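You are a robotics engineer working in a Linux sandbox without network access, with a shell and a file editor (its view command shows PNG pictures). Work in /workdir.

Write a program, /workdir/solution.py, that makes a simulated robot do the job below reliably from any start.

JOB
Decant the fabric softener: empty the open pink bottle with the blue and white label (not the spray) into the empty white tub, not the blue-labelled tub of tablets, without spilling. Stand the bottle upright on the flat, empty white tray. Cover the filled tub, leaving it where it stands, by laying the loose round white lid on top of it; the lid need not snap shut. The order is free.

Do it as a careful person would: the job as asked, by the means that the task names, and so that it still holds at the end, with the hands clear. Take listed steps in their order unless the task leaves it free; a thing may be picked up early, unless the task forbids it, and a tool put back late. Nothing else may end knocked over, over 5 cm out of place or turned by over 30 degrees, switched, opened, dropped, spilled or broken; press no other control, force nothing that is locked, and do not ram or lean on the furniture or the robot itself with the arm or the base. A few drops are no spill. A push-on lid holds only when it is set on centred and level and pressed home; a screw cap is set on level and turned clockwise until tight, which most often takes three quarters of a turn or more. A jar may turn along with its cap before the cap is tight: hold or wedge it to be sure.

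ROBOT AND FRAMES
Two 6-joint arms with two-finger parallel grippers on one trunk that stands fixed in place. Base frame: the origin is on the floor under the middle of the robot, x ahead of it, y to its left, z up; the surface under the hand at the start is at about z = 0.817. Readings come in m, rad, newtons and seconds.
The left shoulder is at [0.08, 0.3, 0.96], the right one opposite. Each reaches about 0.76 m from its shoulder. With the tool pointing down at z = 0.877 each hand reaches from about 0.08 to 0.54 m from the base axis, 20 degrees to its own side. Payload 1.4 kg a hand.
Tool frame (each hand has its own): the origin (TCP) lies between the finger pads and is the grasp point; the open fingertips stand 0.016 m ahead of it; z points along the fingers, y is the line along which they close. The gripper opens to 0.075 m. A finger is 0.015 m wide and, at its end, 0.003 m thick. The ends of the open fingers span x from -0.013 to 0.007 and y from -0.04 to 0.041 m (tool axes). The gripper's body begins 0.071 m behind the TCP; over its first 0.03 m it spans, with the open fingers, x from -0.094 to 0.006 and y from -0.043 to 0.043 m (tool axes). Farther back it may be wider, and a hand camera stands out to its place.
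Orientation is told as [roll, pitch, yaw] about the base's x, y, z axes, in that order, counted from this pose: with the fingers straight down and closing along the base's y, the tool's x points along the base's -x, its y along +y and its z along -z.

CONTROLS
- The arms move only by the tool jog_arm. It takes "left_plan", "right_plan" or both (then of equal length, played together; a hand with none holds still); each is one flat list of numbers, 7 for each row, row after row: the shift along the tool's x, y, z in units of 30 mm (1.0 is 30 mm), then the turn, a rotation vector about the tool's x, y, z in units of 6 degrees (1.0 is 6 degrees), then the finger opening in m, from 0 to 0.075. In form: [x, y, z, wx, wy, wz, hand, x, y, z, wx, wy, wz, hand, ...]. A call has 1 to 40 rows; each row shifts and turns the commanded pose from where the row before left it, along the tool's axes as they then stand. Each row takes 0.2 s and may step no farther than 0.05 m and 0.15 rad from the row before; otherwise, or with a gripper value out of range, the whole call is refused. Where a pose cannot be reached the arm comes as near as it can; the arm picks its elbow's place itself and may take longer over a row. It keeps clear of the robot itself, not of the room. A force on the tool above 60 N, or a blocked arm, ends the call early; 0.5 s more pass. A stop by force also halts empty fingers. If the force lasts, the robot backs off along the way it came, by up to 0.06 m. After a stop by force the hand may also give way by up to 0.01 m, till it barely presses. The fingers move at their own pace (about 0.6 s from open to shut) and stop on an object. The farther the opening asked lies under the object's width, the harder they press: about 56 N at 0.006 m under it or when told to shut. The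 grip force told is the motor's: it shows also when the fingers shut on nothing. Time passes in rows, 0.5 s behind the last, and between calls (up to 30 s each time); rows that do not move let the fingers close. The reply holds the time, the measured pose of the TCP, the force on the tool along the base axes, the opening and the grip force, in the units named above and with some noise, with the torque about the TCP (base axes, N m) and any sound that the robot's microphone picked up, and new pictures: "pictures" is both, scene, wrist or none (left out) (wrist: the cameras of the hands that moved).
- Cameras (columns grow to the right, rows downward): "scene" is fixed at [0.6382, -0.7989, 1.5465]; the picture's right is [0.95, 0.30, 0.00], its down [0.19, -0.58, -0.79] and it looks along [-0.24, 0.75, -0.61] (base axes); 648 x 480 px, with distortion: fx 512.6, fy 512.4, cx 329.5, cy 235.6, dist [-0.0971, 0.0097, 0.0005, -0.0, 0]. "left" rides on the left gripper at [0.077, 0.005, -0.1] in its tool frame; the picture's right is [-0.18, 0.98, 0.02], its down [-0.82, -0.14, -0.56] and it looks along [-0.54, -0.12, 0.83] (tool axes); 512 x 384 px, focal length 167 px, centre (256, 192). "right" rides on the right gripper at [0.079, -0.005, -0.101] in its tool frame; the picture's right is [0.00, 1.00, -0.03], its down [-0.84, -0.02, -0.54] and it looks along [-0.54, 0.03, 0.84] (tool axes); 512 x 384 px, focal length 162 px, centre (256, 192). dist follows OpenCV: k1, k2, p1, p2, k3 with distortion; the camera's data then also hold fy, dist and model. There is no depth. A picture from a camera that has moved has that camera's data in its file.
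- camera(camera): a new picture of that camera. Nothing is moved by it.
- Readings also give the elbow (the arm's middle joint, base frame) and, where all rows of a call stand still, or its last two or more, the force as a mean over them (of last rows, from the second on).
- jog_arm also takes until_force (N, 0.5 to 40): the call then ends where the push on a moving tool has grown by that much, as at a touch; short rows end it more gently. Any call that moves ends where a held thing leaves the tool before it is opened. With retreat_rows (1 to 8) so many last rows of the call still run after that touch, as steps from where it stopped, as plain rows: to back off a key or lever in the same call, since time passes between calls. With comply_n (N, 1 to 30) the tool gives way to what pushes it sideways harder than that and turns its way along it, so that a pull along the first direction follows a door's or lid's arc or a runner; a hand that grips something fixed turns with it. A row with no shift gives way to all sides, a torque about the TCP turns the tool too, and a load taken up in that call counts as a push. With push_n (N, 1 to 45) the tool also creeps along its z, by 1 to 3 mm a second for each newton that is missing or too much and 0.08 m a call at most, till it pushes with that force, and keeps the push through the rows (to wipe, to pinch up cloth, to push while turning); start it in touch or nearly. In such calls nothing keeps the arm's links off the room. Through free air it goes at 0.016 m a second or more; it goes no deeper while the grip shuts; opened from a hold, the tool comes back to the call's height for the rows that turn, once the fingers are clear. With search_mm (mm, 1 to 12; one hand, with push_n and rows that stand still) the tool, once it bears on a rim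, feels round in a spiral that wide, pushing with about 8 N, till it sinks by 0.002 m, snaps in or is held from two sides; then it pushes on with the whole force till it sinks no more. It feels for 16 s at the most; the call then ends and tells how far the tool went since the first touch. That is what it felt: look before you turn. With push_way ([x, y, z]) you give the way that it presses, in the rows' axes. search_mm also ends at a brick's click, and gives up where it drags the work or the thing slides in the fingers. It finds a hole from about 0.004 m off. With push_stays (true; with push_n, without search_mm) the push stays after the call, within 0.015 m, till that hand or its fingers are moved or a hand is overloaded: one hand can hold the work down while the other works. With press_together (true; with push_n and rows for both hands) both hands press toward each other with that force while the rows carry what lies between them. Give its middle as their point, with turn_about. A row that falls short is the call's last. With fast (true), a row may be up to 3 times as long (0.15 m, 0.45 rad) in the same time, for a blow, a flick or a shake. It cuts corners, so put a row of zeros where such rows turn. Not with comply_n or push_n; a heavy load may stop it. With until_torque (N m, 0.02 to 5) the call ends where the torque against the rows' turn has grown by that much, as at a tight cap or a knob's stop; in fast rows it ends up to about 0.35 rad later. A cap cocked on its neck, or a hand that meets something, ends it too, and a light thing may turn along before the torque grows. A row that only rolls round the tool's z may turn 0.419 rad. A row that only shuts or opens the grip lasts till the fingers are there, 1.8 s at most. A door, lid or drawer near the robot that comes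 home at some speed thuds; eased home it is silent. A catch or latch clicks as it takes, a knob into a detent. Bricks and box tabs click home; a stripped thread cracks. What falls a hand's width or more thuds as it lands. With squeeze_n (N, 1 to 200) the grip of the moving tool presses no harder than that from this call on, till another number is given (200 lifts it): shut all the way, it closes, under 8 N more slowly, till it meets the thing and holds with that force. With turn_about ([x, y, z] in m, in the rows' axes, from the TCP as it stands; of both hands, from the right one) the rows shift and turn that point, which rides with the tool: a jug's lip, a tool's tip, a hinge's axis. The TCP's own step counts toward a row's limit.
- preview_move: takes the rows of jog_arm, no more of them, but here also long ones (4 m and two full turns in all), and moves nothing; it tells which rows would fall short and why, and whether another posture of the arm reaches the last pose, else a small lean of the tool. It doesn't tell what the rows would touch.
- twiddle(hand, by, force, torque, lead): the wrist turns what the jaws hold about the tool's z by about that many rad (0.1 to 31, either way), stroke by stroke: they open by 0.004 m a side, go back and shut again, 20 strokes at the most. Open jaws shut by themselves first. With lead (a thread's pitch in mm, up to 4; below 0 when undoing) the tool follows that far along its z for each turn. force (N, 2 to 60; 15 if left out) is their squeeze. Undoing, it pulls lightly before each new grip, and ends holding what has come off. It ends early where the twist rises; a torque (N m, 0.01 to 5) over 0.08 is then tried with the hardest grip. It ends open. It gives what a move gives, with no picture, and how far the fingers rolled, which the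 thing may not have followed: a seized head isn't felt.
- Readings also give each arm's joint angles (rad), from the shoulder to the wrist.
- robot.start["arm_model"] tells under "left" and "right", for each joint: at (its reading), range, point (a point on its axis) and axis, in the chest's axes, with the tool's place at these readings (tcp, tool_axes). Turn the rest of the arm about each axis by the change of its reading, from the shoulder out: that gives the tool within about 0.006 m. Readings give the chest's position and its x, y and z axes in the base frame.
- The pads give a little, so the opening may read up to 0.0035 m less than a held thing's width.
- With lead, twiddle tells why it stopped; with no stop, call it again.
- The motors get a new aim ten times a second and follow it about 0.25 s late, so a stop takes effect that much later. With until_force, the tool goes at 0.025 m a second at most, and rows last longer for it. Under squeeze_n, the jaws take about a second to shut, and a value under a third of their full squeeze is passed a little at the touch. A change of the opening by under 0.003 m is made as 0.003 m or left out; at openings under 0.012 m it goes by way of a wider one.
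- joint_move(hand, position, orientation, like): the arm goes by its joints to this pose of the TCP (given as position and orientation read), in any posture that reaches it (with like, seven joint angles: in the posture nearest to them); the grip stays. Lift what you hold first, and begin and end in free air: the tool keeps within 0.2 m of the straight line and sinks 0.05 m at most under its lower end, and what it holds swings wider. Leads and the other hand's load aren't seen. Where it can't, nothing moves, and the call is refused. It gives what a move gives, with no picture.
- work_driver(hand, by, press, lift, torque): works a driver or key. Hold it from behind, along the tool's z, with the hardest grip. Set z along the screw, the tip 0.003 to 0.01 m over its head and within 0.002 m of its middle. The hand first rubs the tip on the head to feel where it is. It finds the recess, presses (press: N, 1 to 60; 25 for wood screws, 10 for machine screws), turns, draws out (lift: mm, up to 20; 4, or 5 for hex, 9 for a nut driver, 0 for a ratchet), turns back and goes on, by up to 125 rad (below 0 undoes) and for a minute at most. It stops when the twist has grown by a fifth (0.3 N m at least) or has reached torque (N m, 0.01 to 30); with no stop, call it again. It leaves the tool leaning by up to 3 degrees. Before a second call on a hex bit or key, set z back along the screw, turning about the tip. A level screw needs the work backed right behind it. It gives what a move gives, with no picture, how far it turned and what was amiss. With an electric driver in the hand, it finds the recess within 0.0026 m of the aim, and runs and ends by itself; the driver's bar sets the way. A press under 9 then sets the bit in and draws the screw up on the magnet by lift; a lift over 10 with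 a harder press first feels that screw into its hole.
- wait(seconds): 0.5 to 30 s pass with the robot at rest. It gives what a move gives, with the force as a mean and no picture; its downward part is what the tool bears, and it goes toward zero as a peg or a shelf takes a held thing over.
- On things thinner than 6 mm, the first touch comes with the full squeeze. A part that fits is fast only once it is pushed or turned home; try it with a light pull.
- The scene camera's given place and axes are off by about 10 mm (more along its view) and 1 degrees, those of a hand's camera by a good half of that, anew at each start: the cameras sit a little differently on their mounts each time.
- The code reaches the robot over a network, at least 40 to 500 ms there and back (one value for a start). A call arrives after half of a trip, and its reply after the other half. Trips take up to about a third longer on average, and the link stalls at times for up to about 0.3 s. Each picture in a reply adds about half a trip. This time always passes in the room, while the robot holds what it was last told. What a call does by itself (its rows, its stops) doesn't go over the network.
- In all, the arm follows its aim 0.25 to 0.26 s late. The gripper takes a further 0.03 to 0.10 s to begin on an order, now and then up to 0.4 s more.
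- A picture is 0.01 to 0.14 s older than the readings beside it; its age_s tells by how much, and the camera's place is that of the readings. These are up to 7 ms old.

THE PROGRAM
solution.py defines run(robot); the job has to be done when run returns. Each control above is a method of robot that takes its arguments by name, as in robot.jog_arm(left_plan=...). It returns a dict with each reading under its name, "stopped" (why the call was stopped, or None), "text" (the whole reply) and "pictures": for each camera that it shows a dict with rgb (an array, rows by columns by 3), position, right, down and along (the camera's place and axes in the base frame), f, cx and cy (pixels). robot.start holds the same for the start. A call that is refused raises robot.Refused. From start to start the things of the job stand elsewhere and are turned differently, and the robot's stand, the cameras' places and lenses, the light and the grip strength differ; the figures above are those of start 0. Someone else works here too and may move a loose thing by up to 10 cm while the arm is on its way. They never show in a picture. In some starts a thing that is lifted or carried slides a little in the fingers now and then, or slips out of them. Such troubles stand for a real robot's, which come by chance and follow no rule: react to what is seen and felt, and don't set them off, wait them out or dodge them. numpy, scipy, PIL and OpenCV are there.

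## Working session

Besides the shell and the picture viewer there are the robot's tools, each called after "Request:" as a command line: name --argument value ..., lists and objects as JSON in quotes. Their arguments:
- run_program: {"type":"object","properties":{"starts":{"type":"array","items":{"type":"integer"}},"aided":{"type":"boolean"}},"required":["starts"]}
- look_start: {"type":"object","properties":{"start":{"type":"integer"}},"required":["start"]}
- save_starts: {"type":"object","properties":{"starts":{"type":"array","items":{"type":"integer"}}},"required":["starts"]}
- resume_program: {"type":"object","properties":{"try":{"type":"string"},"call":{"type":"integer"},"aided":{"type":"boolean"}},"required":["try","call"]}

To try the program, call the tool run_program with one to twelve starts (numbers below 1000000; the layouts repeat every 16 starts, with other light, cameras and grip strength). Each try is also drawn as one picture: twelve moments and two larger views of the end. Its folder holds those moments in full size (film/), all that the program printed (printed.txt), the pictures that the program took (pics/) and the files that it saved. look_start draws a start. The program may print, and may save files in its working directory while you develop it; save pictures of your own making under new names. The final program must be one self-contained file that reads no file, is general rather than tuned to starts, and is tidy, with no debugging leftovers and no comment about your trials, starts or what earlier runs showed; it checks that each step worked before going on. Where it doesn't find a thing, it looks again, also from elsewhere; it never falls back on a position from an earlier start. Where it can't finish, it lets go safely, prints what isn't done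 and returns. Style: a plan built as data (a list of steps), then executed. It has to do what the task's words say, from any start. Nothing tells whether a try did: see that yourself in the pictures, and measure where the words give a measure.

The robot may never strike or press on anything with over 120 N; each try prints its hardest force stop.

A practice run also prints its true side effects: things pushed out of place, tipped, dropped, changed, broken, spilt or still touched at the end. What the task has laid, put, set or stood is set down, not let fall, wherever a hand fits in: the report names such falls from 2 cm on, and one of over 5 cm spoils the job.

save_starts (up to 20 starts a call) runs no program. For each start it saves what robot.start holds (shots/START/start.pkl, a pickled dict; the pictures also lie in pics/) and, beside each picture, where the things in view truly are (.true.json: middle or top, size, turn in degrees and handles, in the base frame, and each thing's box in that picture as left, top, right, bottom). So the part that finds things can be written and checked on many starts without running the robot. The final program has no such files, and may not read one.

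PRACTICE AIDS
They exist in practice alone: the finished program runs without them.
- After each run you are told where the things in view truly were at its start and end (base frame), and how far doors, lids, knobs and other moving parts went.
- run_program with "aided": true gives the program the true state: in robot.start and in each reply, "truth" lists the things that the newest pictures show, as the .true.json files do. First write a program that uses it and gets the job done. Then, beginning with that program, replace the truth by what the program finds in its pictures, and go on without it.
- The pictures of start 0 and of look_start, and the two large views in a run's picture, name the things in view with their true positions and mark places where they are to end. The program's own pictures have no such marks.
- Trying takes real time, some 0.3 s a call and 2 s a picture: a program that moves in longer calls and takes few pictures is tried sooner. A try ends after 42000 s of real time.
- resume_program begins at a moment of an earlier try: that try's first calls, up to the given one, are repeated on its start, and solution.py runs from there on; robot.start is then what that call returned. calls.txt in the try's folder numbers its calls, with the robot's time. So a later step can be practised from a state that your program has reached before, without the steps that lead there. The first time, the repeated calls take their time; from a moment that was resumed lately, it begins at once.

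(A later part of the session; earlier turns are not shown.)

```bash
cd /workdir && cat src/h_bench.py src/i_moves.py
```

```text
# ---------------------------------------------------------------- what stands where

class Bench:
    """The counter, the things on it and the cameras that watch them."""

    def __init__(self, robot):
        self.robot, self.belief, self.readings = robot, Belief(), dict(robot.start)
        self.arms = self.left, self.right = [Arm(robot, name, self.belief, self.readings) for name in ("left", "right")]
        self.standing, self.edge, self.edge_votes = {}, None, 0.0
        self.drained, self.lightened = False, 0.0
        self.scene = View(robot.start["pictures"]["scene"]).pose
        self.belief.renew("level", [0.012], 0.817)
        self.belief.renew("room", [10 * DEG])
        self.belief.renew("scene", [0.012] * 3 + [1.0 * DEG] * 3)
        for thing in THINGS:
            self.belief.renew((thing, "size"), [0.012])
        self.level_view(self.view(robot.start["pictures"]["scene"]), 15 * DEG)

    @property
    def level(self):
        return self.belief["level"][0]

    @property
    def room(self):
        """Axes of the room: x into the counter, y along its front edge."""
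        return turn(self.belief["room"] * UP)

    def inset(self, points):
        """How far points lie in from the counter's front edge."""
        return (points - self.edge) @ self.room[:, 0]

    def holder(self, thing):
        return next((arm for arm in self.arms if arm.held is thing), None)

    def knows(self, thing):
        return thing in self.standing or self.holder(thing) is not None

    def other(self, arm):
        return self.right if arm is self.left else self.left

    def nearer_arm(self, thing):
        return self.left if self.place(thing)[1] > 0 else self.right

    def pose(self, thing):
        arm = self.holder(thing)
        if arm:
            return arm.tool() @ arm.hold()
        return self.standing[thing].shifted(np.append(self.belief[thing], self.level))

    def stand(self, thing, pose, doubt):
        """Count a thing as standing in this pose."""
        self.standing[thing] = Pose((pose.place[2] - self.level) * UP, pose.axes)
        self.belief.renew(thing, [doubt] * 2, pose.place[:2])

    def place(self, thing):
        return self.pose(thing).place

    def size(self, thing):
        return 1 + self.belief[thing, "size"][0]

    def distance(self, thing, points):
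        pose = self.pose(thing)
        return thing.distance((points - pose.place) @ pose.axes)

    def clearance(self, points, ignore=(), arm=None):
        """How far each cloud of points keeps from the counter, from what stands on it and from an arm with its load."""
        distances = [outside(-self.inset(points), points[..., 2] - self.level)]
        distances += [self.distance(thing, points) for thing in self.standing if thing not in ignore]
        if arm:
            distances += [arm.distance(points)] + ([self.distance(arm.held, points)] if arm.held else [])
        return np.min(distances, axis=(0, -1))

    def wait(self, seconds):
        self.readings.update(self.robot.wait(seconds=seconds))

    # -------- pictures

    def camera(self, view):
        return view.arm.tool(view.joints) @ view.arm.mount if view.arm else nudged(self.scene, self.belief["scene"])

    def view(self, picture, arm=None):
        view = View(picture, arm)
        view.pose, clouds = self.camera(view), []
        for other in self.arms:
            hand = [other.tool().apply(part) for part in hand_parts(other.read("opening"))]
            clouds += hand[:4] if other is arm else hand + arm_parts(other.side, other.joints())
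        view.cover = view.covered(clouds)
        return view

    def level_view(self, view, span):
        """Learn from the room's straight lines how the view's camera is turned."""
        axes, unsure = view.room_axes(self.room.T @ view.pose.axes, span)
        if unsure < 0.5 * DEG:
            self.belief.learn(lambda: turn_vector(self.room @ axes @ self.camera(view).axes.T),
                              np.eye(3) * (0.12 * DEG + 2 * unsure) ** 2)
        view.pose = self.camera(view)
        return view

    def picture(self, arm=None):
        name = arm.name if arm else "scene"
        return self.robot.camera(camera=name)["pictures"][name]

    def look(self, arm=None, span=3 * DEG):
        """A new view from an arm's camera, or from the fixed one."""
        view = self.view(self.picture(arm), arm)
        return self.level_view(view, span) if arm else view

    def look_all(self):
        """New views from all three cameras, first from that of a hand that holds something."""
        return [self.look(arm) for arm in (*sorted(self.arms, key=lambda arm: not arm.held), None)]

    def calibrate(self, arm, pictures):
        """Find how a camera sits on its hand from the open fingers in its pictures."""
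        view = View({**pictures[0], "rgb": np.mean([picture["rgb"] for picture in pictures], 0)})
        view.pose, outline = arm.mount, finger_outline(arm.read("opening"))
        fit = fit_outline(view, None, lambda eye: outline, Pose([0, 0, 0]), spread_of(0.0055, 0.6 * DEG), 20000)
        if fit.support > 0.8:
            arm.mount = fit.pose.inverse() @ arm.mount
        return fit.support > 0.8

    def look_for(self, thing, view, others=THINGS):
        """The view, brought up to date, with what may hide the thing in it."""
        view.pose = self.camera(view)
        foot = self.place(thing)[2] if self.knows(thing) else self.level
        clouds = [self.pose(other).apply(other.cloud) for other in others if other is not thing and self.knows(other)]
        return view, view.covered([cloud for cloud in clouds if cloud[:, 2].max() > foot + 0.02])

    # -------- finding things

    def sightings(self, thing, looks, guess, spread, combine):
        """The thing's outline fitted in each view that shows the guessed place, and how convincing they are together."""
        found, total, weight = [], 0.0, 0.1
        for view, cover in looks:
            if view.shows(guess.apply(thing.cloud), cover).mean() < 0.25:
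                continue
            fit = fit_outline(view, cover, thing.outline, guess,
                              spread_of(spread, (0, 0, 3 * DEG * (thing is TRAY))), 1500)
            merit = fit.support
            if thing.tints:
                score, shown = np.ravel(tint_scores(view, cover, thing, fit.pose.place[None, None], combine))
                merit *= 1 - 0.4 * max(shown - 1.5 * score, 0)
            if fit.shown > 0.35:
                total, weight = total + fit.shown ** 2 * merit, weight + fit.shown ** 2
                found += [(view, fit)] if merit > 0.45 else []
        return total / weight, found

    def note(self, thing, view, fit):
        """Take in one sighting; tell whether it agrees with what is believed."""
        count = 6 if self.holder(thing) else 3
        least = [0.7 * MM + 0.002 * np.linalg.norm(fit.pose.place - view.pose.place)] * 3 + [0.4 * DEG] * 3
        noise = np.linalg.inv(fit.sure[:count, :count] + np.eye(count)) + np.diag(least[:count]) ** 2

        def miss():
            local = self.camera(view).inverse() @ self.pose(thing)
            pose = view.pose @ Pose(local.place / self.size(thing), local.axes)
            return np.append(pose.place - fit.pose.place, np.cross(fit.pose.axes[:, 2], pose.axes[:, 2]))[:count]

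        return self.belief.learn(miss, noise, 14 + 2 * count)

    def check_hold(self, arm, views):
        """Measure anew how a thing lies in the hand; tell whether it is seen there."""
        thing, found = arm.held, []
        for view in views:
            pose, look = self.pose(thing), self.look_for(thing, view)
            spread = spread_of(*np.split(thing.play, 2), pose.axes)
            fits = [fit_outline(*look, thing.outline, pose @ Pose(slide), scale * spread, count)
                    for slide, scale, count in [(0 * UP, 1, 500), (0 * UP, 3, 8000),
                                                *((slide, 2, 3000) for slide in thing.slides)]]
            fit = max(fits, key=lambda fit: (fit.support + 0.06 * (fit is fits[0])) * min(fit.shown + 0.5, 1))
            found += [(view, fit)] if fit.shown > 0.33 and fit.support > 0.45 else []
        arm.first_hold = arm.hold()
        self.belief.renew((arm.name, "hold"), thing.play)
        if found and not self.note(thing, *found[0]):
            self.belief.renew((arm.name, "hold"), 6 * thing.play)
            self.note(thing, *found[0])
        for sighting in found[1:]:
            self.note(thing, *sighting)
        return bool(found)

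    def free_places(self, thing):
        """Where on the plan a thing can stand: on the counter, in reach and clear of the others."""
        reach = np.min([np.linalg.norm((PLAN_GRID - arm_root(side))[..., :2], axis=-1) for side in (-1, 1)], 0)
        free = (reach < 0.84) & (True if self.edge is None else self.inset(PLAN_GRID) > 0)
        for other in set(self.standing) - {thing, TRAY}:
            free &= np.linalg.norm((PLAN_GRID - self.place(other))[..., :2], axis=-1) > other.radius + 0.025
        return free

    def locate(self, thing, views, spread=0.005):
        """Look for a thing where it was, round there and then all over the counter; tell whether it was found."""
        looks, free = [self.look_for(thing, view) for view in views], self.free_places(thing)
        known = [self.pose(thing)] if thing in self.standing else []
        near = [free & (np.linalg.norm((PLAN_GRID - pose.place)[..., :2], axis=-1) < 0.13) for pose in known]
        merit, found = self.sightings(thing, looks, known[0], 0.003, np.mean) if known else (0, [])
        base = known and known[0]
        for allowed in (*near, free):
            for guess in (*known, *likely_poses(looks, thing, self.level, allowed, 4 if allowed is free else 2)):
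                rival = self.sightings(thing, looks, guess, (spread + 0.003, spread + 0.003, spread), np.min)
                if rival[0] > max(merit + 0.05, 0.55):
                    (merit, found), base = rival, guess
            if merit > 0.55:
                break
        if merit < 0.42 or not found:
            return False
        found.sort(key=lambda sighting: -np.linalg.det(sighting[1].sure[:2, :2]))
        best = found[0][1].pose
        if not known or abs(base.place[2] - known[0].place[2]) > 0.01 or not self.note(thing, *found[0]):
            self.stand(thing, Pose([*best.place[:2], base.place[2]]), 0.05)
            self.note(thing, *found[0])
        self.standing[thing].axes = best.axes
        for sighting in found[1:]:
            self.note(thing, *sighting)
        return True

    def pink_in_tub(self, view):
        """The share of the tub's mouth through which a view shows the softener."""
        mouth = heading(np.arange(24) * np.pi / 12) * np.linspace(0.01, 0.05, 5)[:, None, None] + TUB.height * UP
        match, seen = colour_match(*self.look_for(TUB, view, [BOTTLE]), mouth + self.place(TUB), PINK, self.level)
        return np.mean(seen & (match > 0.4))

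    def find_edge(self, views):
        """Find the counter's front edge: roughly from all views so far, and finely from these."""
        votes = sum(edge_votes(self.look_for(None, view, ())[0], self.room, self.level) for view in views)
        self.edge_votes = self.edge_votes + votes
        near = np.abs(EDGE_DEPTHS - EDGE_DEPTHS[self.edge_votes.max(0).argmax()]) < 0.008
        self.edge = self.room[:, 0] * EDGE_DEPTHS[near][votes.max(0)[near].argmax()]


# ---------------------------------------------------------------- getting about

CARRY_HEIGHT, STAND_OFF = 0.065, 0.075
DETOURS = sorted(product((0.0, 0.04, 0.07, 0.1, 0.15, 0.22), (0.0, 0.05, 0.11), (0.0, 0.05, 0.11)),
                 key=lambda detour: np.dot(detour, (1, 3, 3)))


def bulk(arm):
    """Points on the hand and on what it holds, in the tool's frame."""
    hand = skin(hand_parts(max(arm.asked, arm.read("opening"))))
    return np.vstack([hand, arm.hold().apply(arm.held.cloud)]) if arm.held else hand


def options(*choices):
    """Every combination of the choices, one array for each."""
    return box(*choices).T


def choose(bench, arm, poses, cost, points, ignore=(), least=0.006, beside=None):
    """The index and the cost of the best row of poses that is all in reach and free, or None."""
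    room = arm.room(poses).min(1)
    rows = np.flatnonzero(room > 0.02)
    cost = cost[rows] + 100 * np.maximum(0.16 - room[rows], 0) ** 2
    rows, cost = (values[np.argsort(cost)[:300]] for values in (rows, cost))
    free = bench.clearance(poses[rows].apply(points), ignore, beside).min(1)
    cost = np.where(free > least, cost + 100 * np.maximum(least + 0.015 - free, 0), np.inf)
    return (rows[cost.argmin()], cost.min()) if np.isfinite(cost).any() else None


def routes(arm, start, goal):
    """The direct way, then ever longer ones that rise and draw in toward the shoulder."""
    yield start, goal
    high = max(start.place[2], goal.place[2])
    for rise, *pulls in DETOURS:
        yield start, *(end.shifted((high + rise - end.place[2]) * UP - pull * heading(arm.azimuth(end.place)))
                       for end, pull in zip((start, goal), pulls)), goal


def travel(bench, arm, goal):
    """Take the hand to a pose through free air."""
    start, points, other = arm.tool(), bulk(arm), bench.other(arm)
    at_ends = min(bench.clearance(end.apply(points), (), other) for end in (start, goal))
    for wanted in (min(0.03, at_ends - 0.003), min(0.012, at_ends - 0.006)):
        for route, straight in product(routes(arm, start, goal), (False, True)):
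            path = np.vstack([arm.joints_for(a.line_to(b)) if straight else
                              np.linspace(arm.joints_for(a), arm.joints_for(b), 30) for a, b in zip(route, route[1:])])
            tools = arm.tool(path)
            upright = arm.held is not BOTTLE or (tools @ arm.hold()).tilt().max() < bench.pose(BOTTLE).tilt() + 8 * DEG
            in_reach = joint_room(path).min() > min(joint_room(arm.joints()), 0) - 0.02
            if upright and in_reach and bench.clearance(tools.apply(points), (), other).min() > wanted:
                return arm.follow(path, *((0.025, 0.1) if arm.held else (0.045, 0.14)))
    raise Setback(f"the {arm.name} hand has no free way")


def backed_off(pose, distance=STAND_OFF):
    return pose.shifted(-distance * heading(bearing(pose.axes[..., 2])) + 0.2 * distance * UP)


def rest_pose(arm):
    return Pose([0.30, 0.38 * arm.side, 1.05], tool_axes(-15 * DEG * arm.side, 58 * DEG))


def survey_poses(arm):
    """Poses high over the counter's edge, from which the hand's camera overlooks it."""
    return [Pose([x, y * arm.side, z], tool_axes(azimuth * DEG * arm.side, pitch * DEG)) for x, y, z, azimuth, pitch in
            ((0.45, 0.20, 1.075, -14, 63), (0.47, 0.36, 1.08, -5, 58), (0.50, 0.17, 1.09, -16, 52))]


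def rest(bench, arm):
    if np.linalg.norm(arm.tool().place - rest_pose(arm).place) > 0.02:
        travel(bench, arm, rest_pose(arm))


def look_over(bench, arm, place, short, height):
    """Bring an empty hand about so far short of a place and so high over the counter, and look."""
    back, rise, pitch = options(np.arange(0, 0.25, 0.02), np.arange(0, 0.16, 0.03), np.arange(40, 76, 5) * DEG)
    way, arm.asked = arm.azimuth(place), WIDE_OPEN
    places = np.append(place[:2], bench.level) - np.outer(short + back, heading(way)) + np.outer(height + rise, UP)
    poses = Pose(places, tool_axes(way, pitch))
    best = choose(bench, arm, poses[:, None], 20 * (back + rise) + np.abs(pitch - 65 * DEG), bulk(arm),
                  least=0.025, beside=bench.other(arm))
    travel(bench, arm, poses[best[0]] if best else rest_pose(arm))
    return bench.look(arm)


def confirm(bench, thing, views, within=np.inf):
    """See the thing again, and make sure that it is within so far of where it was taken to be."""
    before = bench.place(thing)
    if not bench.locate(thing, views):
        raise Setback(f"the {thing.name} is not where it was")
    if gap(before, bench.place(thing)) > within:
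        raise Setback(f"the {thing.name} has been moved")


def grasp(bench, arm, thing, squeeze):
    """Shut the fingers on a thing that stands between them."""
    pose = bench.pose(thing)
    arm.fingers(0.0, squeeze_n=squeeze)
    arm.held, arm.first_hold, arm.taken_from = thing, arm.tool().inverse() @ pose, pose.place
    bench.belief.renew((arm.name, "hold"), thing.play)
    del bench.standing[thing]
    feel_grip(bench, arm)


def let_go(bench, arm, height=0.0):
    """Count the held thing as standing under the hand, so high over the counter."""
    bench.stand(arm.held, Pose([*bench.place(arm.held)[:2], bench.level + height]), 0.004)
    arm.held, arm.weight = None, 0.0


def feel_grip(bench, arm):
    thing = arm.held
    if arm.read("opening") < 0.002:
        let_go(bench, arm)
        raise Setback(f"the {thing.name} is not in the fingers")


def holds_well(arm):
    """Whether the fingers lie where they have a safe hold: well over the lid's edge, or on the bottle's body."""
    tcp = arm.hold().inverse().place
    if arm.held is LID:
        return gap(tcp, UP) < LID.radius + 0.009
    return tcp[2] < 0.106 and gap(tcp, UP) < 0.016 and arm.read("opening") > 0.057


def see_grip(bench, arm, views):
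    feel_grip(bench, arm)
    if not (bench.check_hold(arm, views) and holds_well(arm)):
        raise Setback(f"the {arm.held.name} has slid in the fingers")


# ---------------------------------------------------------------- steps: looking round

def prepare_cameras(bench):
    """Raise both hands and learn how their cameras sit and point."""
    for arm in bench.arms:
        pictures = [bench.robot.start["pictures"][arm.name]]
        for pose in survey_poses(arm):
            if arm.calibrated:
                break
            for goal in (pose, rest_pose(arm)):
                arm.move(goal, 0.045, 0.14)
                pictures.append(bench.picture(arm))
            arm.calibrated = any(bench.calibrate(arm, some) for some in (pictures, pictures[-2:], pictures[-3:-1]))
        bench.look(arm, 10 * DEG)


def cameras_ready(bench):
    return all(arm.calibrated for arm in bench.arms)


def survey(bench):
    """Find everything that is not in a hand, looking from further places while something is missing."""
    missing = [thing for thing in THINGS if not bench.holder(thing)]
    for poses in zip(*map(survey_poses, bench.arms)):
        views = [bench.look()]
        for arm, pose in zip(bench.arms, poses):
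            if bench.edge is None:
                arm.move(pose, 0.045, 0.14)
            elif not arm.held and bench.clearance(pose.apply(bulk(arm)), (), bench.other(arm)) > 0.02:
                travel(bench, arm, pose)
            views.append(bench.look(arm))
        if bench.edge is None:
            bench.find_edge(views)
        missing = [thing for thing in missing if not bench.locate(thing, views, 0.005 if bench.standing else 0.01)]
        if not any(arm.held for arm in bench.arms):
            bench.find_edge(views)
        if not missing:
            return


def all_found(bench):
    return all(map(bench.knows, THINGS))
```

```bash
cd /workdir && cat src/j_bottle.py src/k_lid.py src/l_plan.py
```

```text
# ---------------------------------------------------------------- steps: the bottle

BOTTLE_SQUEEZE = 32
FULL_TILT, LEAST_TILT = 130 * DEG, 121 * DEG


def pouring_poses(tub, way, spin, tilt):
    """The bottle's poses as it tips toward a heading, with its lip kept low over the tub."""
    way, spin, tilt = (value[..., None] for value in np.broadcast_arrays(way, spin, tilt))
    ahead = heading(way[..., 0])
    lean = turn(np.cross(UP, ahead) * tilt)
    above = np.interp(tilt / DEG, [0, 45, 60, 75, 90, 130], [0.165, 0.112, 0.078, 0.05, 0.038, 0.04])
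    short = np.interp(tilt / DEG, [0, 45, 95, 130], [0.11, 0.02, 0.02, 0.008])
    lip = tub + (TUB.height + above) * UP - short * ahead
    return Pose(lip, lean) @ Pose(-BOTTLE.radii[-1] * ahead - BOTTLE.height * UP, turn((way + spin) * UP))


def plan_pour(bench, arm, hold, tilt):
    """The cost, heading and spin of the easiest way to tip the bottle that far over the tub, or None."""
    tub = bench.place(TUB)
    way, spin = options(np.arange(-120, -39, 5) * DEG * arm.side + arm.azimuth(tub),
                        np.arange(10, 91, 5) * DEG * arm.side - bearing(hold.axes[2]))
    tilts = np.append(np.array([0, 45, 70, 90, 108]) * DEG, tilt)
    poses = pouring_poses(tub, way[:, None], spin[:, None], tilts) @ hold.inverse()
    best = choose(bench, arm, poses, -arm.room(poses).min(1), skin(hand_parts(2 * BOTTLE.radius)), [BOTTLE])
    return best and (best[1], way[best[0]], spin[best[0]])


def plan_grasp(bench, arm, foot, to_pour):
    """The cost and the pose of the best grasp round the body of a bottle that stands there, or None."""
    plans = []
    for pitch, height in ((14, 0.097), (19, 0.086), (24, 0.08), (30, 0.085), (38, 0.085)):
        swerve = np.arange(-60, 61, 6) * DEG
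        poses = Pose(np.tile(foot + height * UP, (len(swerve), 1)), tool_axes(arm.azimuth(foot) + swerve, pitch * DEG))
        best = choose(bench, arm, stack(poses, backed_off(poses), poses.shifted(CARRY_HEIGHT * UP)),
                      np.abs(swerve) + abs(pitch - 20) / 30, skin(hand_parts(WIDE_OPEN)), [BOTTLE])
        if best:
            pose = poses[best[0]]
            pour_plan = plan_pour(bench, arm, pose.inverse() @ Pose(foot), LEAST_TILT + 3 * DEG) if to_pour else [0]
            plans += [(best[1] + pour_plan[0], pose)] if pour_plan else []
    return min(plans, key=lambda plan: plan[0], default=None)


def pick_bottle(bench, arm, to_pour):
    """Take the bottle round its body and lift it."""
    rest(bench, bench.other(arm))
    foot = bench.place(BOTTLE)
    plan = plan_grasp(bench, arm, foot, to_pour)
    if not plan:
        raise Setback(f"the {arm.name} hand cannot get round the bottle")
    arm.asked = WIDE_OPEN
    travel(bench, arm, backed_off(plan[1]))
    for distance in (0.045, 0.0):
        confirm(bench, BOTTLE, [bench.look(arm)], 0.015)
        pose = backed_off(plan[1].shifted(bench.place(BOTTLE) - foot), distance - 0.002)
        arm.move(pose, 0.012)
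        arm.settle(pose)
    confirm(bench, BOTTLE, [bench.look(arm)], 0.008)
    grasp(bench, arm, BOTTLE, BOTTLE_SQUEEZE)
    for rise in (0.02, 0.04, CARRY_HEIGHT):
        arm.move(pose.shifted(rise * UP), 0.012)
        weigh(arm)
        see_grip(bench, arm, [bench.look(arm)])
    arm.settle(pose.shifted(CARRY_HEIGHT * UP), 0.006)
    see_grip(bench, arm, [bench.look(arm)])


def weigh(arm, trust=1.0):
    arm.weight += trust * (np.clip(arm.felt_weight(), 0, 8) - arm.weight)


def upright_poses(arm, feet, ways):
    """Tool poses, pointing these ways, that hold the bottle upright on these places."""
    return Pose(feet, turn(np.multiply.outer(ways - bearing(arm.hold().axes[2]), UP))) @ arm.hold().inverse()


def plan_standing(bench, arm, feet, cost):
    """The best of these places to stand the held bottle on and the tool's heading there, or None."""
    index, swerve = options(range(len(feet)), np.arange(-48, 49, 12) * DEG)
    index = index.astype(int)
    ways = arm.azimuth(feet[index]) + swerve
    poses = upright_poses(arm, feet[index], ways)
    best = choose(bench, arm, stack(poses, backed_off(poses), poses.shifted(CARRY_HEIGHT * UP)),
                  cost[index] + np.abs(swerve), skin(hand_parts(WIDE_OPEN)), least=0.002)
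    return best and (feet[index[best[0]]], ways[best[0]])


def set_bottle_down(bench, arm, foot, way):
    """Lower the bottle till it bears on what is under it, let go and draw the hand back."""
    for height in (0.025, 0.012):
        feel_grip(bench, arm)
        seen = bench.check_hold(arm, [bench.look(arm)])
        if seen and bench.place(BOTTLE)[2] > foot[2] + height - 0.005:
            arm.move(upright_poses(arm, foot + height * UP, way), 0.015)
            arm.settle(upright_poses(arm, foot + height * UP, way), 0.003, 2)
    pose, stalls = upright_poses(arm, foot, way) if seen else arm.tool(), 0
    for _ in range(30):
        before = arm.tool().place[2]
        arm.move(Pose(np.append(pose.place[:2], before - 0.005), pose.axes), 0.005)
        stalls = stalls + 1 if arm.tool().place[2] > before - 0.002 else 0
        if stalls > (0 if seen and before < pose.place[2] + 0.005 else 3):
            break
    if bench.check_hold(arm, [bench.look(arm)]) and bench.place(BOTTLE)[2] > foot[2] + 0.009:
        arm.move(arm.tool().shifted(0.04 * UP))
        raise Setback("the bottle has met something before it stood")
    arm.bear(0.0)
    let_go(bench, arm, foot[2] - bench.level)
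    arm.fingers(WIDE_OPEN)
    arm.move(backed_off(arm.tool()), 0.012)


def park_bottle(bench, arm, next_arm, to_pour):
    """Stand the bottle on a free part of the counter from which the next arm can take it."""
    inset, along = options(np.arange(0.06, 0.17, 0.025), np.arange(-0.45, 0.46, 0.025))
    feet = bench.edge + np.column_stack([inset, along, 0 * inset]) @ bench.room.T + bench.level * UP
    free = np.min([bench.distance(thing, feet) for thing in bench.standing], 0)
    best_y = bench.place(BOTTLE)[1] if next_arm is arm else 0.0
    cost = 5 * np.abs(feet[:, 1] - best_y) + 8 * inset + 40 * np.maximum(0.1 - free, 0)
    good = [k for k in np.argsort(cost)[:16] if free[k] > 0.05 and plan_grasp(bench, next_arm, feet[k], to_pour)]
    plan = good and plan_standing(bench, arm, feet[good], cost[good])
    if not plan:
        raise Setback("there is no free place to stand the bottle")
    rest(bench, bench.other(arm))
    travel(bench, arm, upright_poses(arm, plan[0] + CARRY_HEIGHT * UP, plan[1]))
    set_bottle_down(bench, arm, *plan)


def take_bottle(bench):
    """Get the bottle into the hand that can best pour from it."""
    if not bench.holder(BOTTLE):
        plans = [(plan[0] + (arm is bench.right), arm) for arm in bench.arms
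                 if (plan := plan_grasp(bench, arm, bench.place(BOTTLE), True))]
        if plans:
            return pick_bottle(bench, min(plans, key=lambda plan: plan[0])[1], True)
        pick_bottle(bench, bench.nearer_arm(BOTTLE), False)
    if not ready_to_pour(bench):
        park_bottle(bench, bench.holder(BOTTLE), bench.nearer_arm(TUB), True)
        pick_bottle(bench, bench.nearer_arm(TUB), True)


def ready_to_pour(bench):
    arm = bench.holder(BOTTLE)
    return bool(arm and holds_well(arm) and plan_pour(bench, arm, arm.hold(), LEAST_TILT))


def pour(bench):
    """Tip the bottle over the tub a little at a time, let it drain and right it again."""
    arm = bench.holder(BOTTLE)
    plans = [(plan[0] - 10 * tilt, tilt, *plan[1:]) for tilt in np.linspace(LEAST_TILT, FULL_TILT, 4)
             if (plan := plan_pour(bench, arm, arm.hold(), tilt))]
    _, most, way, spin = min(plans)
    tub, reached, weights = bench.place(TUB), 0.0, []

    def tools(tilt):
        return pouring_poses(tub, way, spin, tilt) @ arm.hold().inverse()

    rest(bench, bench.other(arm))
    travel(bench, arm, tools(0.0))
    try:
        for count, tilt in enumerate(np.append([0, 25 * DEG], np.linspace(45 * DEG, most, 22))):
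            if arm.room(tools(tilt)) < -0.02:
                raise Setback("the hand cannot tip the bottle further as it now holds it")
            tilts = np.linspace(reached, tilt, int((tilt - reached) / 0.08) + 2)[1:]
            arm.follow(arm.joints_for(tools(tilts)), 0.02, 0.06)
            reached = tilt
            see_grip(bench, arm, [bench.look(arm)])
            weigh(arm, 0.6)
            weights.append(arm.weight)
            if count % 3 == 2 or count == 0:
                confirm(bench, TUB, [bench.look(bench.other(arm)), bench.look()], 0.012)
            arm.settle(tools(tilt), 0.005, 2, arm.hold().apply([BOTTLE.height * UP])[0])
        bench.wait(4)
        bench.drained = bench.pose(BOTTLE).tilt() > LEAST_TILT - 3 * DEG
        bench.lightened = np.mean(weights[2:8]) - np.mean(weights[-3:])
    finally:
        if arm.held:
            arm.follow(arm.joints_for(tools(np.linspace(reached, 0, 30))), 0.025, 0.1)


def bottle_emptied(bench):
    """The bottle has hung mouth down over the tub, and it has grown lighter or the tub shows the softener."""
    return bench.drained and (bench.pink_in_tub(bench.look()) > 0.03 or bench.lightened > 1.0)


def tray_places(bench):
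    """Places on the tray's floor for the bottle's foot, and a cost that favours the middle."""
    x, y = options(*(np.linspace(-1, 1, 5) * (half - BOTTLE.radius - 0.02) for half in TRAY.half))
    return bench.pose(TRAY).apply(np.column_stack([x, y, 0 * x + TRAY.floor])), 40 * np.hypot(x, y)


def stand_bottle(bench):
    """Stand the bottle on the tray, passing it to the other hand if the tray is out of this one's reach."""
    arm, nearer = bench.holder(BOTTLE), bench.nearer_arm(TRAY)
    if arm and not plan_standing(bench, arm, *tray_places(bench)):
        park_bottle(bench, arm, nearer, False)
    if not bench.holder(BOTTLE):
        pick_bottle(bench, nearer, False)
    arm = bench.holder(BOTTLE)
    plan = plan_standing(bench, arm, *tray_places(bench))
    if not plan:
        raise Setback("the tray is out of reach")
    tray, (foot, way) = bench.place(TRAY), plan
    rest(bench, bench.other(arm))
    travel(bench, arm, upright_poses(arm, foot + CARRY_HEIGHT * UP, way))
    views = bench.look_all()
    bench.check_hold(arm, views)
    confirm(bench, TRAY, views, 0.015)
    set_bottle_down(bench, arm, foot + bench.place(TRAY) - tray, way)


def bottle_on_tray(bench):
    if bench.holder(BOTTLE):
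        return False
    views = bench.look_all()
    bench.locate(TRAY, views)
    if not bench.locate(BOTTLE, views):
        return False
    return bench.distance(TRAY, bench.place(BOTTLE) - UP) < -BOTTLE.radius


# ---------------------------------------------------------------- steps: the lid

LID_SQUEEZE, LID_OPENING, LID_LEAN, LID_PRESS = 22, 0.036, 8 * DEG, 4.0
LEAST_OVERHANG, GOOD_OVERHANG = 0.018, 0.028


def slide_lid(bench, shift):
    """Slide the lid on what it lies on, with the shut fingertips pressed lightly on its middle."""
    top, plans = bench.place(LID) + (LID.height - 0.002) * UP, []
    swerve, pitch = options(np.arange(-30, 31, 10) * DEG, np.arange(35, 76, 5) * DEG)
    for arm in bench.arms:
        axes = tool_axes(arm.azimuth(top) + swerve, pitch)
        poses = Pose(top - axes @ FINGER_TIP, axes)
        best = choose(bench, arm, stack(poses, poses.shifted(0.03 * UP), poses.shifted(shift)),
                      np.abs(swerve) - pitch, skin(hand_parts(0.0)), [LID], -0.002)
        plans += [(best[1], arm, poses[best[0]])] if best else []
    if not plans:
        raise Setback("no hand reaches the top of the lid")
    _, arm, pose = min(plans, key=lambda plan: plan[0])
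    rest(bench, bench.other(arm))
    travel(bench, arm, pose.shifted(0.03 * UP))
    confirm(bench, LID, [bench.look(arm), bench.look()], 0.012)
    arm.fingers(0.0, squeeze_n=LID_SQUEEZE)
    arm.move(pose, 0.008)
    arm.bear(-LID_PRESS)
    goal = Pose([*(pose.place + shift)[:2], arm.tool().place[2]], pose.axes)
    arm.move(goal, 0.006)
    arm.settle(goal, 0.003, 2, FINGER_TIP)
    arm.bear(0.0)
    arm.move(arm.tool().shifted(0.04 * UP), 0.012)


def overhang(bench):
    return LID.radius - bench.inset(bench.place(LID))


def lid_on_counter(bench):
    return LID in bench.standing and bench.standing[LID].place[2] < TUB.height / 2


def draw_lid_out(bench):
    """Look at the lid from close by and, if no finger would get under it, draw it over the counter's edge."""
    for slides_left in (2, 1, 0):
        if not lid_on_counter(bench):
            return
        arm = bench.nearer_arm(LID)
        rest(bench, bench.other(arm))
        view = look_over(bench, arm, bench.place(LID), 0.0, 0.13)
        confirm(bench, LID, [view, bench.look()], 0.03)
        if overhang(bench) > 0:
            bench.find_edge([view])
        if lid_at_hand(bench) or not slides_left:
            return
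        slide_lid(bench, (overhang(bench) - GOOD_OVERHANG) * bench.room[:, 0])


def lid_at_hand(bench):
    return not lid_on_counter(bench) or overhang(bench) > LEAST_OVERHANG


def plan_pinch(bench, arm):
    """A pose with one finger over and one under the lid's overhanging edge, or None."""
    swerve, pitch, roll = options(np.arange(-48, 49, 4) * DEG, np.arange(4, 31, 2) * DEG, (-np.pi / 2, np.pi / 2))
    inward = bench.room[:, 0]
    edge = bench.place(LID) - LID.radius * inward + LID.height / 2 * UP
    edge += min(0.002, -0.022 - bench.inset(edge)) * inward
    poses = Pose(np.tile(edge, (len(roll), 1)), tool_axes(bearing(inward) + swerve, pitch, roll))
    best = choose(bench, arm, stack(poses, poses.shifted(-0.04 * inward + 0.04 * UP), poses.shifted(-0.03 * inward)),
                  6 * pitch + np.abs(swerve) + (roll * arm.side > 0), skin(hand_parts(LID_OPENING)), [LID], 0.0)
    return best and poses[best[0]]


def take_lid(bench):
    """Pinch the lid where it overhangs the counter and lift it."""
    if not lid_on_counter(bench):
        return
    arm = bench.nearer_arm(LID)
    lid, pose, inward = bench.place(LID), plan_pinch(bench, arm), bench.room[:, 0]
    if not pose:
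        raise Setback("no hand gets at the lid's edge")
    arm.asked = LID_OPENING
    travel(bench, arm, pose.shifted(-0.04 * inward + 0.04 * UP))
    confirm(bench, LID, [bench.look(arm), bench.look()], 0.008)
    pose = pose.shifted(bench.place(LID) - lid)
    for goal in (pose.shifted(-0.03 * inward), pose):
        arm.move(goal, 0.012)
        arm.settle(goal)
    grasp(bench, arm, LID, LID_SQUEEZE)
    hold = arm.first_hold
    pinched = turn_onto(hold.axes[:, 2], [0, np.sign(hold.axes[1, 2]), 0])
    arm.first_hold = Pose(pinched @ hold.place * [1, 0, 1], pinched @ hold.axes) @ Pose(-LID.height / 2 * UP)
    arm.move(pose.shifted(CARRY_HEIGHT * UP), 0.012)
    see_grip(bench, arm, bench.look_all())


def lid_lifted(bench):
    return not lid_on_counter(bench)


def laying_poses(arm, middle, ways):
    """Tool poses that hold the lid there, leaning down away from the fingers toward each of these headings."""
    spin = ways - bearing(-arm.hold().inverse().place)
    axes = turn(LID_LEAN * np.cross(UP, heading(ways))) @ turn(np.multiply.outer(spin, UP))
    return Pose(middle + 0.004 * heading(ways), axes) @ arm.hold().inverse()


def release_lid(bench, arm, way, height):
    """Open the fingers a little and draw the lower one out from under the lid."""
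    arm.fingers(0.017)
    let_go(bench, arm, height)
    arm.move(arm.tool().shifted(-0.05 * heading(way)), 0.005)


def lay_lid(bench):
    """Lay the lid on the tub, far side first, while the other hand's camera watches."""
    arm = bench.holder(LID)
    if not arm:
        return

    def tools(ways):
        return laying_poses(arm, bench.place(TUB) + (TUB.height * bench.size(TUB) + 0.003) * UP, ways)

    watcher = bench.other(arm)
    confirm(bench, TUB, [look_over(bench, watcher, bench.place(TUB), 0.17, 0.22), bench.look()], 0.03)
    ways = arm.azimuth(bench.place(TUB)) + np.arange(-90, 91, 5) * DEG
    poses = stack(tools(ways), tools(ways).shifted(0.04 * UP), tools(ways).shifted(-0.05 * heading(ways)))
    best = choose(bench, arm, poses, -arm.room(poses).min(1), skin(hand_parts(0.02)), [TUB], beside=watcher)
    if not best:
        raise Setback("the tub is out of reach of the hand that holds the lid")
    way = ways[best[0]]
    travel(bench, arm, tools(way).shifted(0.04 * UP))
    for rise in (0.014, 0.0):
        views = [bench.look(watcher), bench.look(), bench.look(arm)]
        see_grip(bench, arm, views)
        confirm(bench, TUB, views, 0.015)
        pose = tools(way).shifted(rise * UP)
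        arm.move(pose, 0.008)
        arm.settle(pose, 1.5 * MM, 5, arm.hold().place)
    release_lid(bench, arm, way, TUB.height - 0.003)
    rest(bench, arm)


def lid_on_tub(bench):
    """The lid is seen on the tub, and no softener shows."""
    views = bench.look_all()
    found = not bench.holder(LID) and bench.locate(LID, views) and not lid_on_counter(bench)
    return found and max(map(bench.pink_in_tub, views)) < 0.1


def centre_lid(bench):
    if not lid_centred(bench):
        slide_lid(bench, (bench.place(TUB) - bench.place(LID)) * [1, 1, 0])
        clear_hands(bench)
        views = [look_over(bench, bench.nearer_arm(TUB), bench.place(TUB), 0.1, 0.22), bench.look()]
        confirm(bench, LID, views)
        bench.locate(TUB, views)


def lid_centred(bench):
    return gap(bench.place(LID), bench.place(TUB)) < 0.01


# ---------------------------------------------------------------- steps: getting clear

def put_down(bench, arm):
    """Put what a hand holds back where it was taken from, or the bottle on a nearer free place."""
    if arm.held is LID:
        way = bearing(bench.room[:, 0])
        pose = laying_poses(arm, arm.taken_from + 0.008 * UP, way)
        travel(bench, arm, pose.shifted(0.04 * UP))
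        arm.move(pose, 0.008)
        arm.settle(pose)
        release_lid(bench, arm, way, 0.0)
    elif gap(bench.place(BOTTLE), arm.taken_from) < 0.025:
        foot = np.append(bench.place(BOTTLE)[:2], arm.taken_from[2])
        set_bottle_down(bench, arm, foot, bearing(arm.tool().axes[:, 2]))
    else:
        park_bottle(bench, arm, arm, False)


def secure_loads(bench):
    """Feel and see what the hands still hold, and put down what they hold badly."""
    bench.wait(0.5)
    for arm in bench.arms:
        if arm.held:
            feel_grip(bench, arm)
            weigh(arm)
            if not (bench.check_hold(arm, bench.look_all()) and holds_well(arm)):
                put_down(bench, arm)


def empty_hands(bench):
    for arm in bench.arms:
        if arm.held:
            put_down(bench, arm)


def withdraw(bench):
    """Draw the empty hands straight back from whatever they are close to."""
    for arm in bench.arms:
        if not arm.held:
            arm.weight = 0.0
            if bench.clearance(arm.tool().apply(bulk(arm))) < 0.025:
                arm.move(arm.tool().shifted(-STAND_OFF * arm.tool().axes[:, 2]), 0.012)
            arm.asked = WIDE_OPEN


def clear_hands(bench):
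    for arm in bench.arms:
        if not arm.held:
            rest(bench, arm)
            arm.fingers(WIDE_OPEN)


def hands_clear(bench):
    return all(not arm.held and bench.clearance(arm.tool().apply(bulk(arm))) > 0.05 for arm in bench.arms)


# ---------------------------------------------------------------- the plan

Step = namedtuple("Step", "aim action check again_from")

PLAN = [
    Step("set up the hands' cameras", prepare_cameras, cameras_ready, prepare_cameras),
    Step("find the bottle, the tub, the lid and the tray", survey, all_found, survey),
    Step("take up the bottle", take_bottle, ready_to_pour, take_bottle),
    Step("empty the bottle into the tub", pour, bottle_emptied, take_bottle),
    Step("stand the bottle on the tray", stand_bottle, bottle_on_tray, stand_bottle),
    Step("get at the lid's edge", draw_lid_out, lid_at_hand, draw_lid_out),
    Step("take up the lid", take_lid, lid_lifted, draw_lid_out),
    Step("lay the lid on the tub", lay_lid, lid_on_tub, draw_lid_out),
    Step("centre the lid", centre_lid, lid_centred, draw_lid_out),
    Step("bring the hands clear", clear_hands, hands_clear, clear_hands),
]
RECOVERY = [secure_loads, withdraw, survey]
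LAST_RESORT = [secure_loads, empty_hands, withdraw, clear_hands]
MOST_SETBACKS = 7


def attempt(bench, action, check=None):
    """Do an action; tell whether it went through and passed its check."""
    try:
        action(bench)
        return not check or check(bench)
    except (Setback, bench.robot.Refused) as setback:
        print("Setback:", setback)
        return False


def run(robot):
    bench, index, setbacks = Bench(robot), 0, Counter()
    while index < len(PLAN):
        step = PLAN[index]
        if attempt(bench, step.action, step.check):
            index += 1
            continue
        setbacks[step] += 1
        giving_up = setbacks[step] > MOST_SETBACKS
        if all_found(bench):
            for action in LAST_RESORT if giving_up else RECOVERY:
                attempt(bench, action)
        if giving_up:
            print("Not done:", "; ".join(step.aim for step in PLAN[index:]))
            return
        index = [earlier.action for earlier in PLAN].index(step.again_from)
    print("Done.")
```

```bash
cd /workdir; cat dev/build.sh dev/spy.py dev/ed.py; cat dev/mock.py
```

```text
#!/bin/sh
# ./build.sh [extra dev files...]  (no args: final program)
cd /workdir; cat src/*.py > solution.py; for f in "$@"; do cat dev/$f >> solution.py; done; python3 -c "exec(open('/workdir/solution.py').read())"


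# ======== development tracing
import pickle as _pk, time as _tm, traceback as _tb, functools as _ft
_NM={'bottle':'pink softener bottle','tub':'soap paste tub','tray':'enamel soap tray','lid':'lid'}
class _Spy:
    def __init__(s,r): s.r=r; s.start=r.start; s.Refused=r.Refused; s.log=[('start',{},r.start,None)]; s.T={}; s.bench=None; s.out=open('trace.txt','w'); s.t=0; s.see(r.start)
    def see(s,r):
        for x in r.get('truth') or []: s.T[x['name']]=x
        s.t=r.get('time',s.t)
    def __getattr__(s,n):
        def f(**k):
            b=s.bench; r=getattr(s.r,n)(**k); s.see(r); s.log.append((n,k,r,None))
            for l in r['text'].split('\n'):
                if n!='camera' and l and not l.startswith(('left','right','chest','time')): s.p('   !!',l[:160])
            return r
        return f
    def p(s,*a): print('%3d %5.1f'%(len(s.log)-1,s.t),*a,file=s.out,flush=True)
    def err(s,th):
        b=s.bench
        if th not in b.standing and not b.holder(th): return ''
        P=b.pose(th); c=P.apply([th.height/2*UP])[0]; t=s.T.get(_NM[th.name])
        return '%s tilt %.1f'%(np.round(c,3),P.tilt()/DEG)+(' err %s ttilt %s'%(np.round((c-t['centre'])*1000),t.get('tilt')) if t else '')
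_S=None
def _wrap(o,n,post):
    f=o[n] if isinstance(o,dict) else getattr(o,n)
    @_ft.wraps(f)
    def g(*a,**k):
        r=f(*a,**k); post(r,*a); return r
    o.__setitem__(n,g) if isinstance(o,dict) else setattr(o,n,g)
_N=[]; _F=[]
def _note(r,b,th,v,f): _N.append('%s%.2f/%.1f%s'%(v.arm.name[0] if v.arm else 's',f.support,f.shown,'' if r else 'X')); _F.append((v.index,v.arm.name if v.arm else 'scene',th.name,v.pose.place,v.pose.axes,f.pose.place,f.pose.axes,f.support,r))
def _pop(): x=' '.join(_N); _N.clear(); return x
_wrap(Bench,'note',_note)
_wrap(Bench,'view',lambda r,b,*a:(setattr(r,'index',len(_S.log)-1),setattr(_S,'bench',b)))
_wrap(Bench,'locate',lambda r,b,th,*a:_S.p('locate',th.name,r,_pop(),_S.err(th)))
_wrap(Bench,'check_hold',lambda r,b,arm,*a:_S.p('hold',r,_pop(),_S.err(arm.held),'tcp in thing',np.round(arm.hold().inverse().place*1000),np.round(arm.hold().axes[:,2],2),'op',arm.read('opening')))
_wrap(Arm,'settle',lambda r,arm,*a:_S.p('settle',arm.name,'%.1f'%(r*1000),'w %.1f'%arm.felt_weight(),'room %.2f'%joint_room(arm.joints())))
_wrap(Arm,'fingers',lambda r,arm,*a:_S.p('fingers',arm.name,r,np.round(arm.tool().place,3),'az %.0f pitch %.0f'%(bearing(arm.tool().axes[:,2])/DEG,-np.arcsin(arm.tool().axes[2,2])/DEG),arm.read('grip_force')))
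_wrap(Arm,'bear',lambda r,arm,*a:_S.p('bear',a,np.round(arm.tool().place,3),arm.held and _S.err(arm.held)))
_wrap(Bench,'pink_in_tub',lambda r,b,v:_S.p('pink',v.arm and v.arm.name,'%.2f'%r,'lightened %.1f'%b.lightened))
_wrap(Setback,'__init__',lambda r,e,*a:_S.p('SETBACK',*a))
def _step(f):
    def g(b):
        _S.p('>>',f.__name__); r=f(b)
        if r is not None: _S.p('<<',f.__name__,r)
        return r
    return g
_W={s.action:_step(s.action) for s in PLAN}; PLAN=[Step(s.aim,_W[s.action],_step(s.check),_W[s.again_from]) for s in PLAN]; RECOVERY=[_step(f) for f in RECOVERY]
_run=run
def run(robot):
    global _S
    _S=_Spy(robot); t0=_tm.process_time()
    try: _run(_S)
    except Exception: _S.p(_tb.format_exc()); print(_tb.format_exc()[-600:])
    finally:
        _S.p('cpu',round(_tm.process_time()-t0)); _pk.dump(_S.log,open('log.pkl','wb')); _pk.dump(_F,open('fits.pkl','wb'))
def sub(f,a,b,n=1):
    f='/workdir/src/'+f; s=open(f).read(); assert s.count(a)>=1,(f,a); assert n!=1 or s.count(a)==1,(f,a,s.count(a)); open(f,'w').write(s.replace(a,b))
def block(f,a,b,new):
    f='/workdir/src/'+f; s=open(f).read(); i=s.index(a); j=s.index(b,i+1) if b else len(s); open(f,'w').write(s[:i]+new+s[j:])
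from lib import *
import lib, traceback
class Fake:
    Refused=ValueError
    def __init__(s,st):
        s.start=st; s.P={h:rpose(st,h) for h in('left','right')}; s.o={h:0.075 for h in s.P}; s.n=0; s.rows=0; s.room=9
    def rep(s):
        r={'stopped':None,'text':'','pictures':s.start['pictures']}
        for h,p in s.P.items(): r[h+'_position']=p.place; r[h+'_orientation']=Rotation.from_matrix(p.axes*[-1,1,-1]).as_euler('xyz'); r[h+'_opening']=s.o[h]
        return r
    def camera(s,**k): return s.rep()
    wait=camera
    def jog_arm(s,**k):
        s.n+=1
        for h in s.P:
            for row in np.reshape(k.get(h+'_plan',[]),(-1,7)):
                assert np.linalg.norm(row[:3])*.03<=.05 and np.linalg.norm(row[3:6])*6*DEG<=.15
                s.P[h]=s.P[h]@Pose(row[:3]*.03,turn(row[3:6]*6*DEG)); s.o[h]=row[6] or (0.064 if s.o[h]>0.05 else 0.009); s.rows+=1
        return s.rep()
def sim(i,rng=None,amt=0.1):
    st=pickle.load(open(f'../shots/{i}/start.pkl','rb')); T=truth(i); P={t:tpose(T,t) for t in (BOTTLE,TUB,LID,TRAY)}; psi=(T[NL]['yaw']%360-180)*DEG; ev=[]; edge=P[LID].place*[1,1,0]-0.039*heading(psi)
    if rng:
        t=[BOTTLE,TUB,LID,TRAY][rng.integers(4)]
        while 1:
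            p=P[t].shifted(heading(rng.uniform(0,7))*rng.uniform(0.3,1)*amt); ins=(p.place-edge)@heading(psi)
            if 0.3-t.radius>ins>(0.03 if t is LID else t.radius*.8) and all(gap(p.place,P[o].place)>min(t.radius,.08)+min(o.radius,.08)+0.02 for o in P if o is not t): break
        P[t]=p; ev.append(f'[{t.name}->{p.place[:2]}]')
    class V: pass
    Bench.view=lambda b,*a:V(); Bench.level_view=lambda b,v,*a:v; Bench.calibrate=lambda *a:True; Bench.check_hold=lambda *a:True; Bench.look_for=lambda b,t,v:(v,None)
    def fe(b,*a): b.belief.renew('room',[1e-3],psi); b.belief.renew('level',[1e-3],P[LID].place[2]); b.edge=heading(psi)*(edge@heading(psi))
    def loc(b,t,*a,**k):
        if t not in b.standing: b.stand(t,P[t],1e-3)
        return True
    Bench.find_edge=fe; Bench.locate=loc; Bench.pink_in_tub=lambda b,v:0.05
    for k,v in STUBS.items(): setattr(lib,k,v)
    def g(b,arm,t,*a):
        z=arm.tool().axes[:,2]; ev.append('%s:%s p%.0f a%.0f'%(arm.name[0],t.name[0],-np.arcsin(z[2])/DEG,(bearing(z)-arm.azimuth(arm.tool().place))/DEG)); return G0(b,arm,t,*a)
    lib.grasp=g; lib.print=lambda *a:ev.append(' '.join(map(str,a)))
    r=Fake(st); t0=time.time(); w=r.wait
    def wt(**k):
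        b=B[-1]
        if b.holder(BOTTLE): ev.append('tilt%.0f'%(b.pose(BOTTLE).tilt()/DEG))
        return w()
    r.wait=wt
    try: lib.run(r)
    except Exception: print(traceback.format_exc()[-600:]); sys.exit()
    print(i,'%.0fs'%(time.time()-t0),' | '.join(e for k,e in enumerate(ev) if k==0 or e!=ev[k-1]))
G0=lib.grasp; B=[]; I0=Bench.__init__; Bench.__init__=lambda b,r:(B.append(b),I0(b,r))[1]
S0=lib.slide_lid
def sl(b,shift): S0(b,shift); b.stand(LID,b.pose(LID).shifted(shift),1e-3); lib.print('slid')
STUBS={'slide_lid':sl}
if __name__=='__main__':
    if sys.argv[1]=='r':
        for k in range(int(sys.argv[2]),int(sys.argv[3])): print(k,end=': '); sim(k%16,np.random.default_rng(k))
    else:
        for i in sys.argv[1:]: sim(int(i))
```

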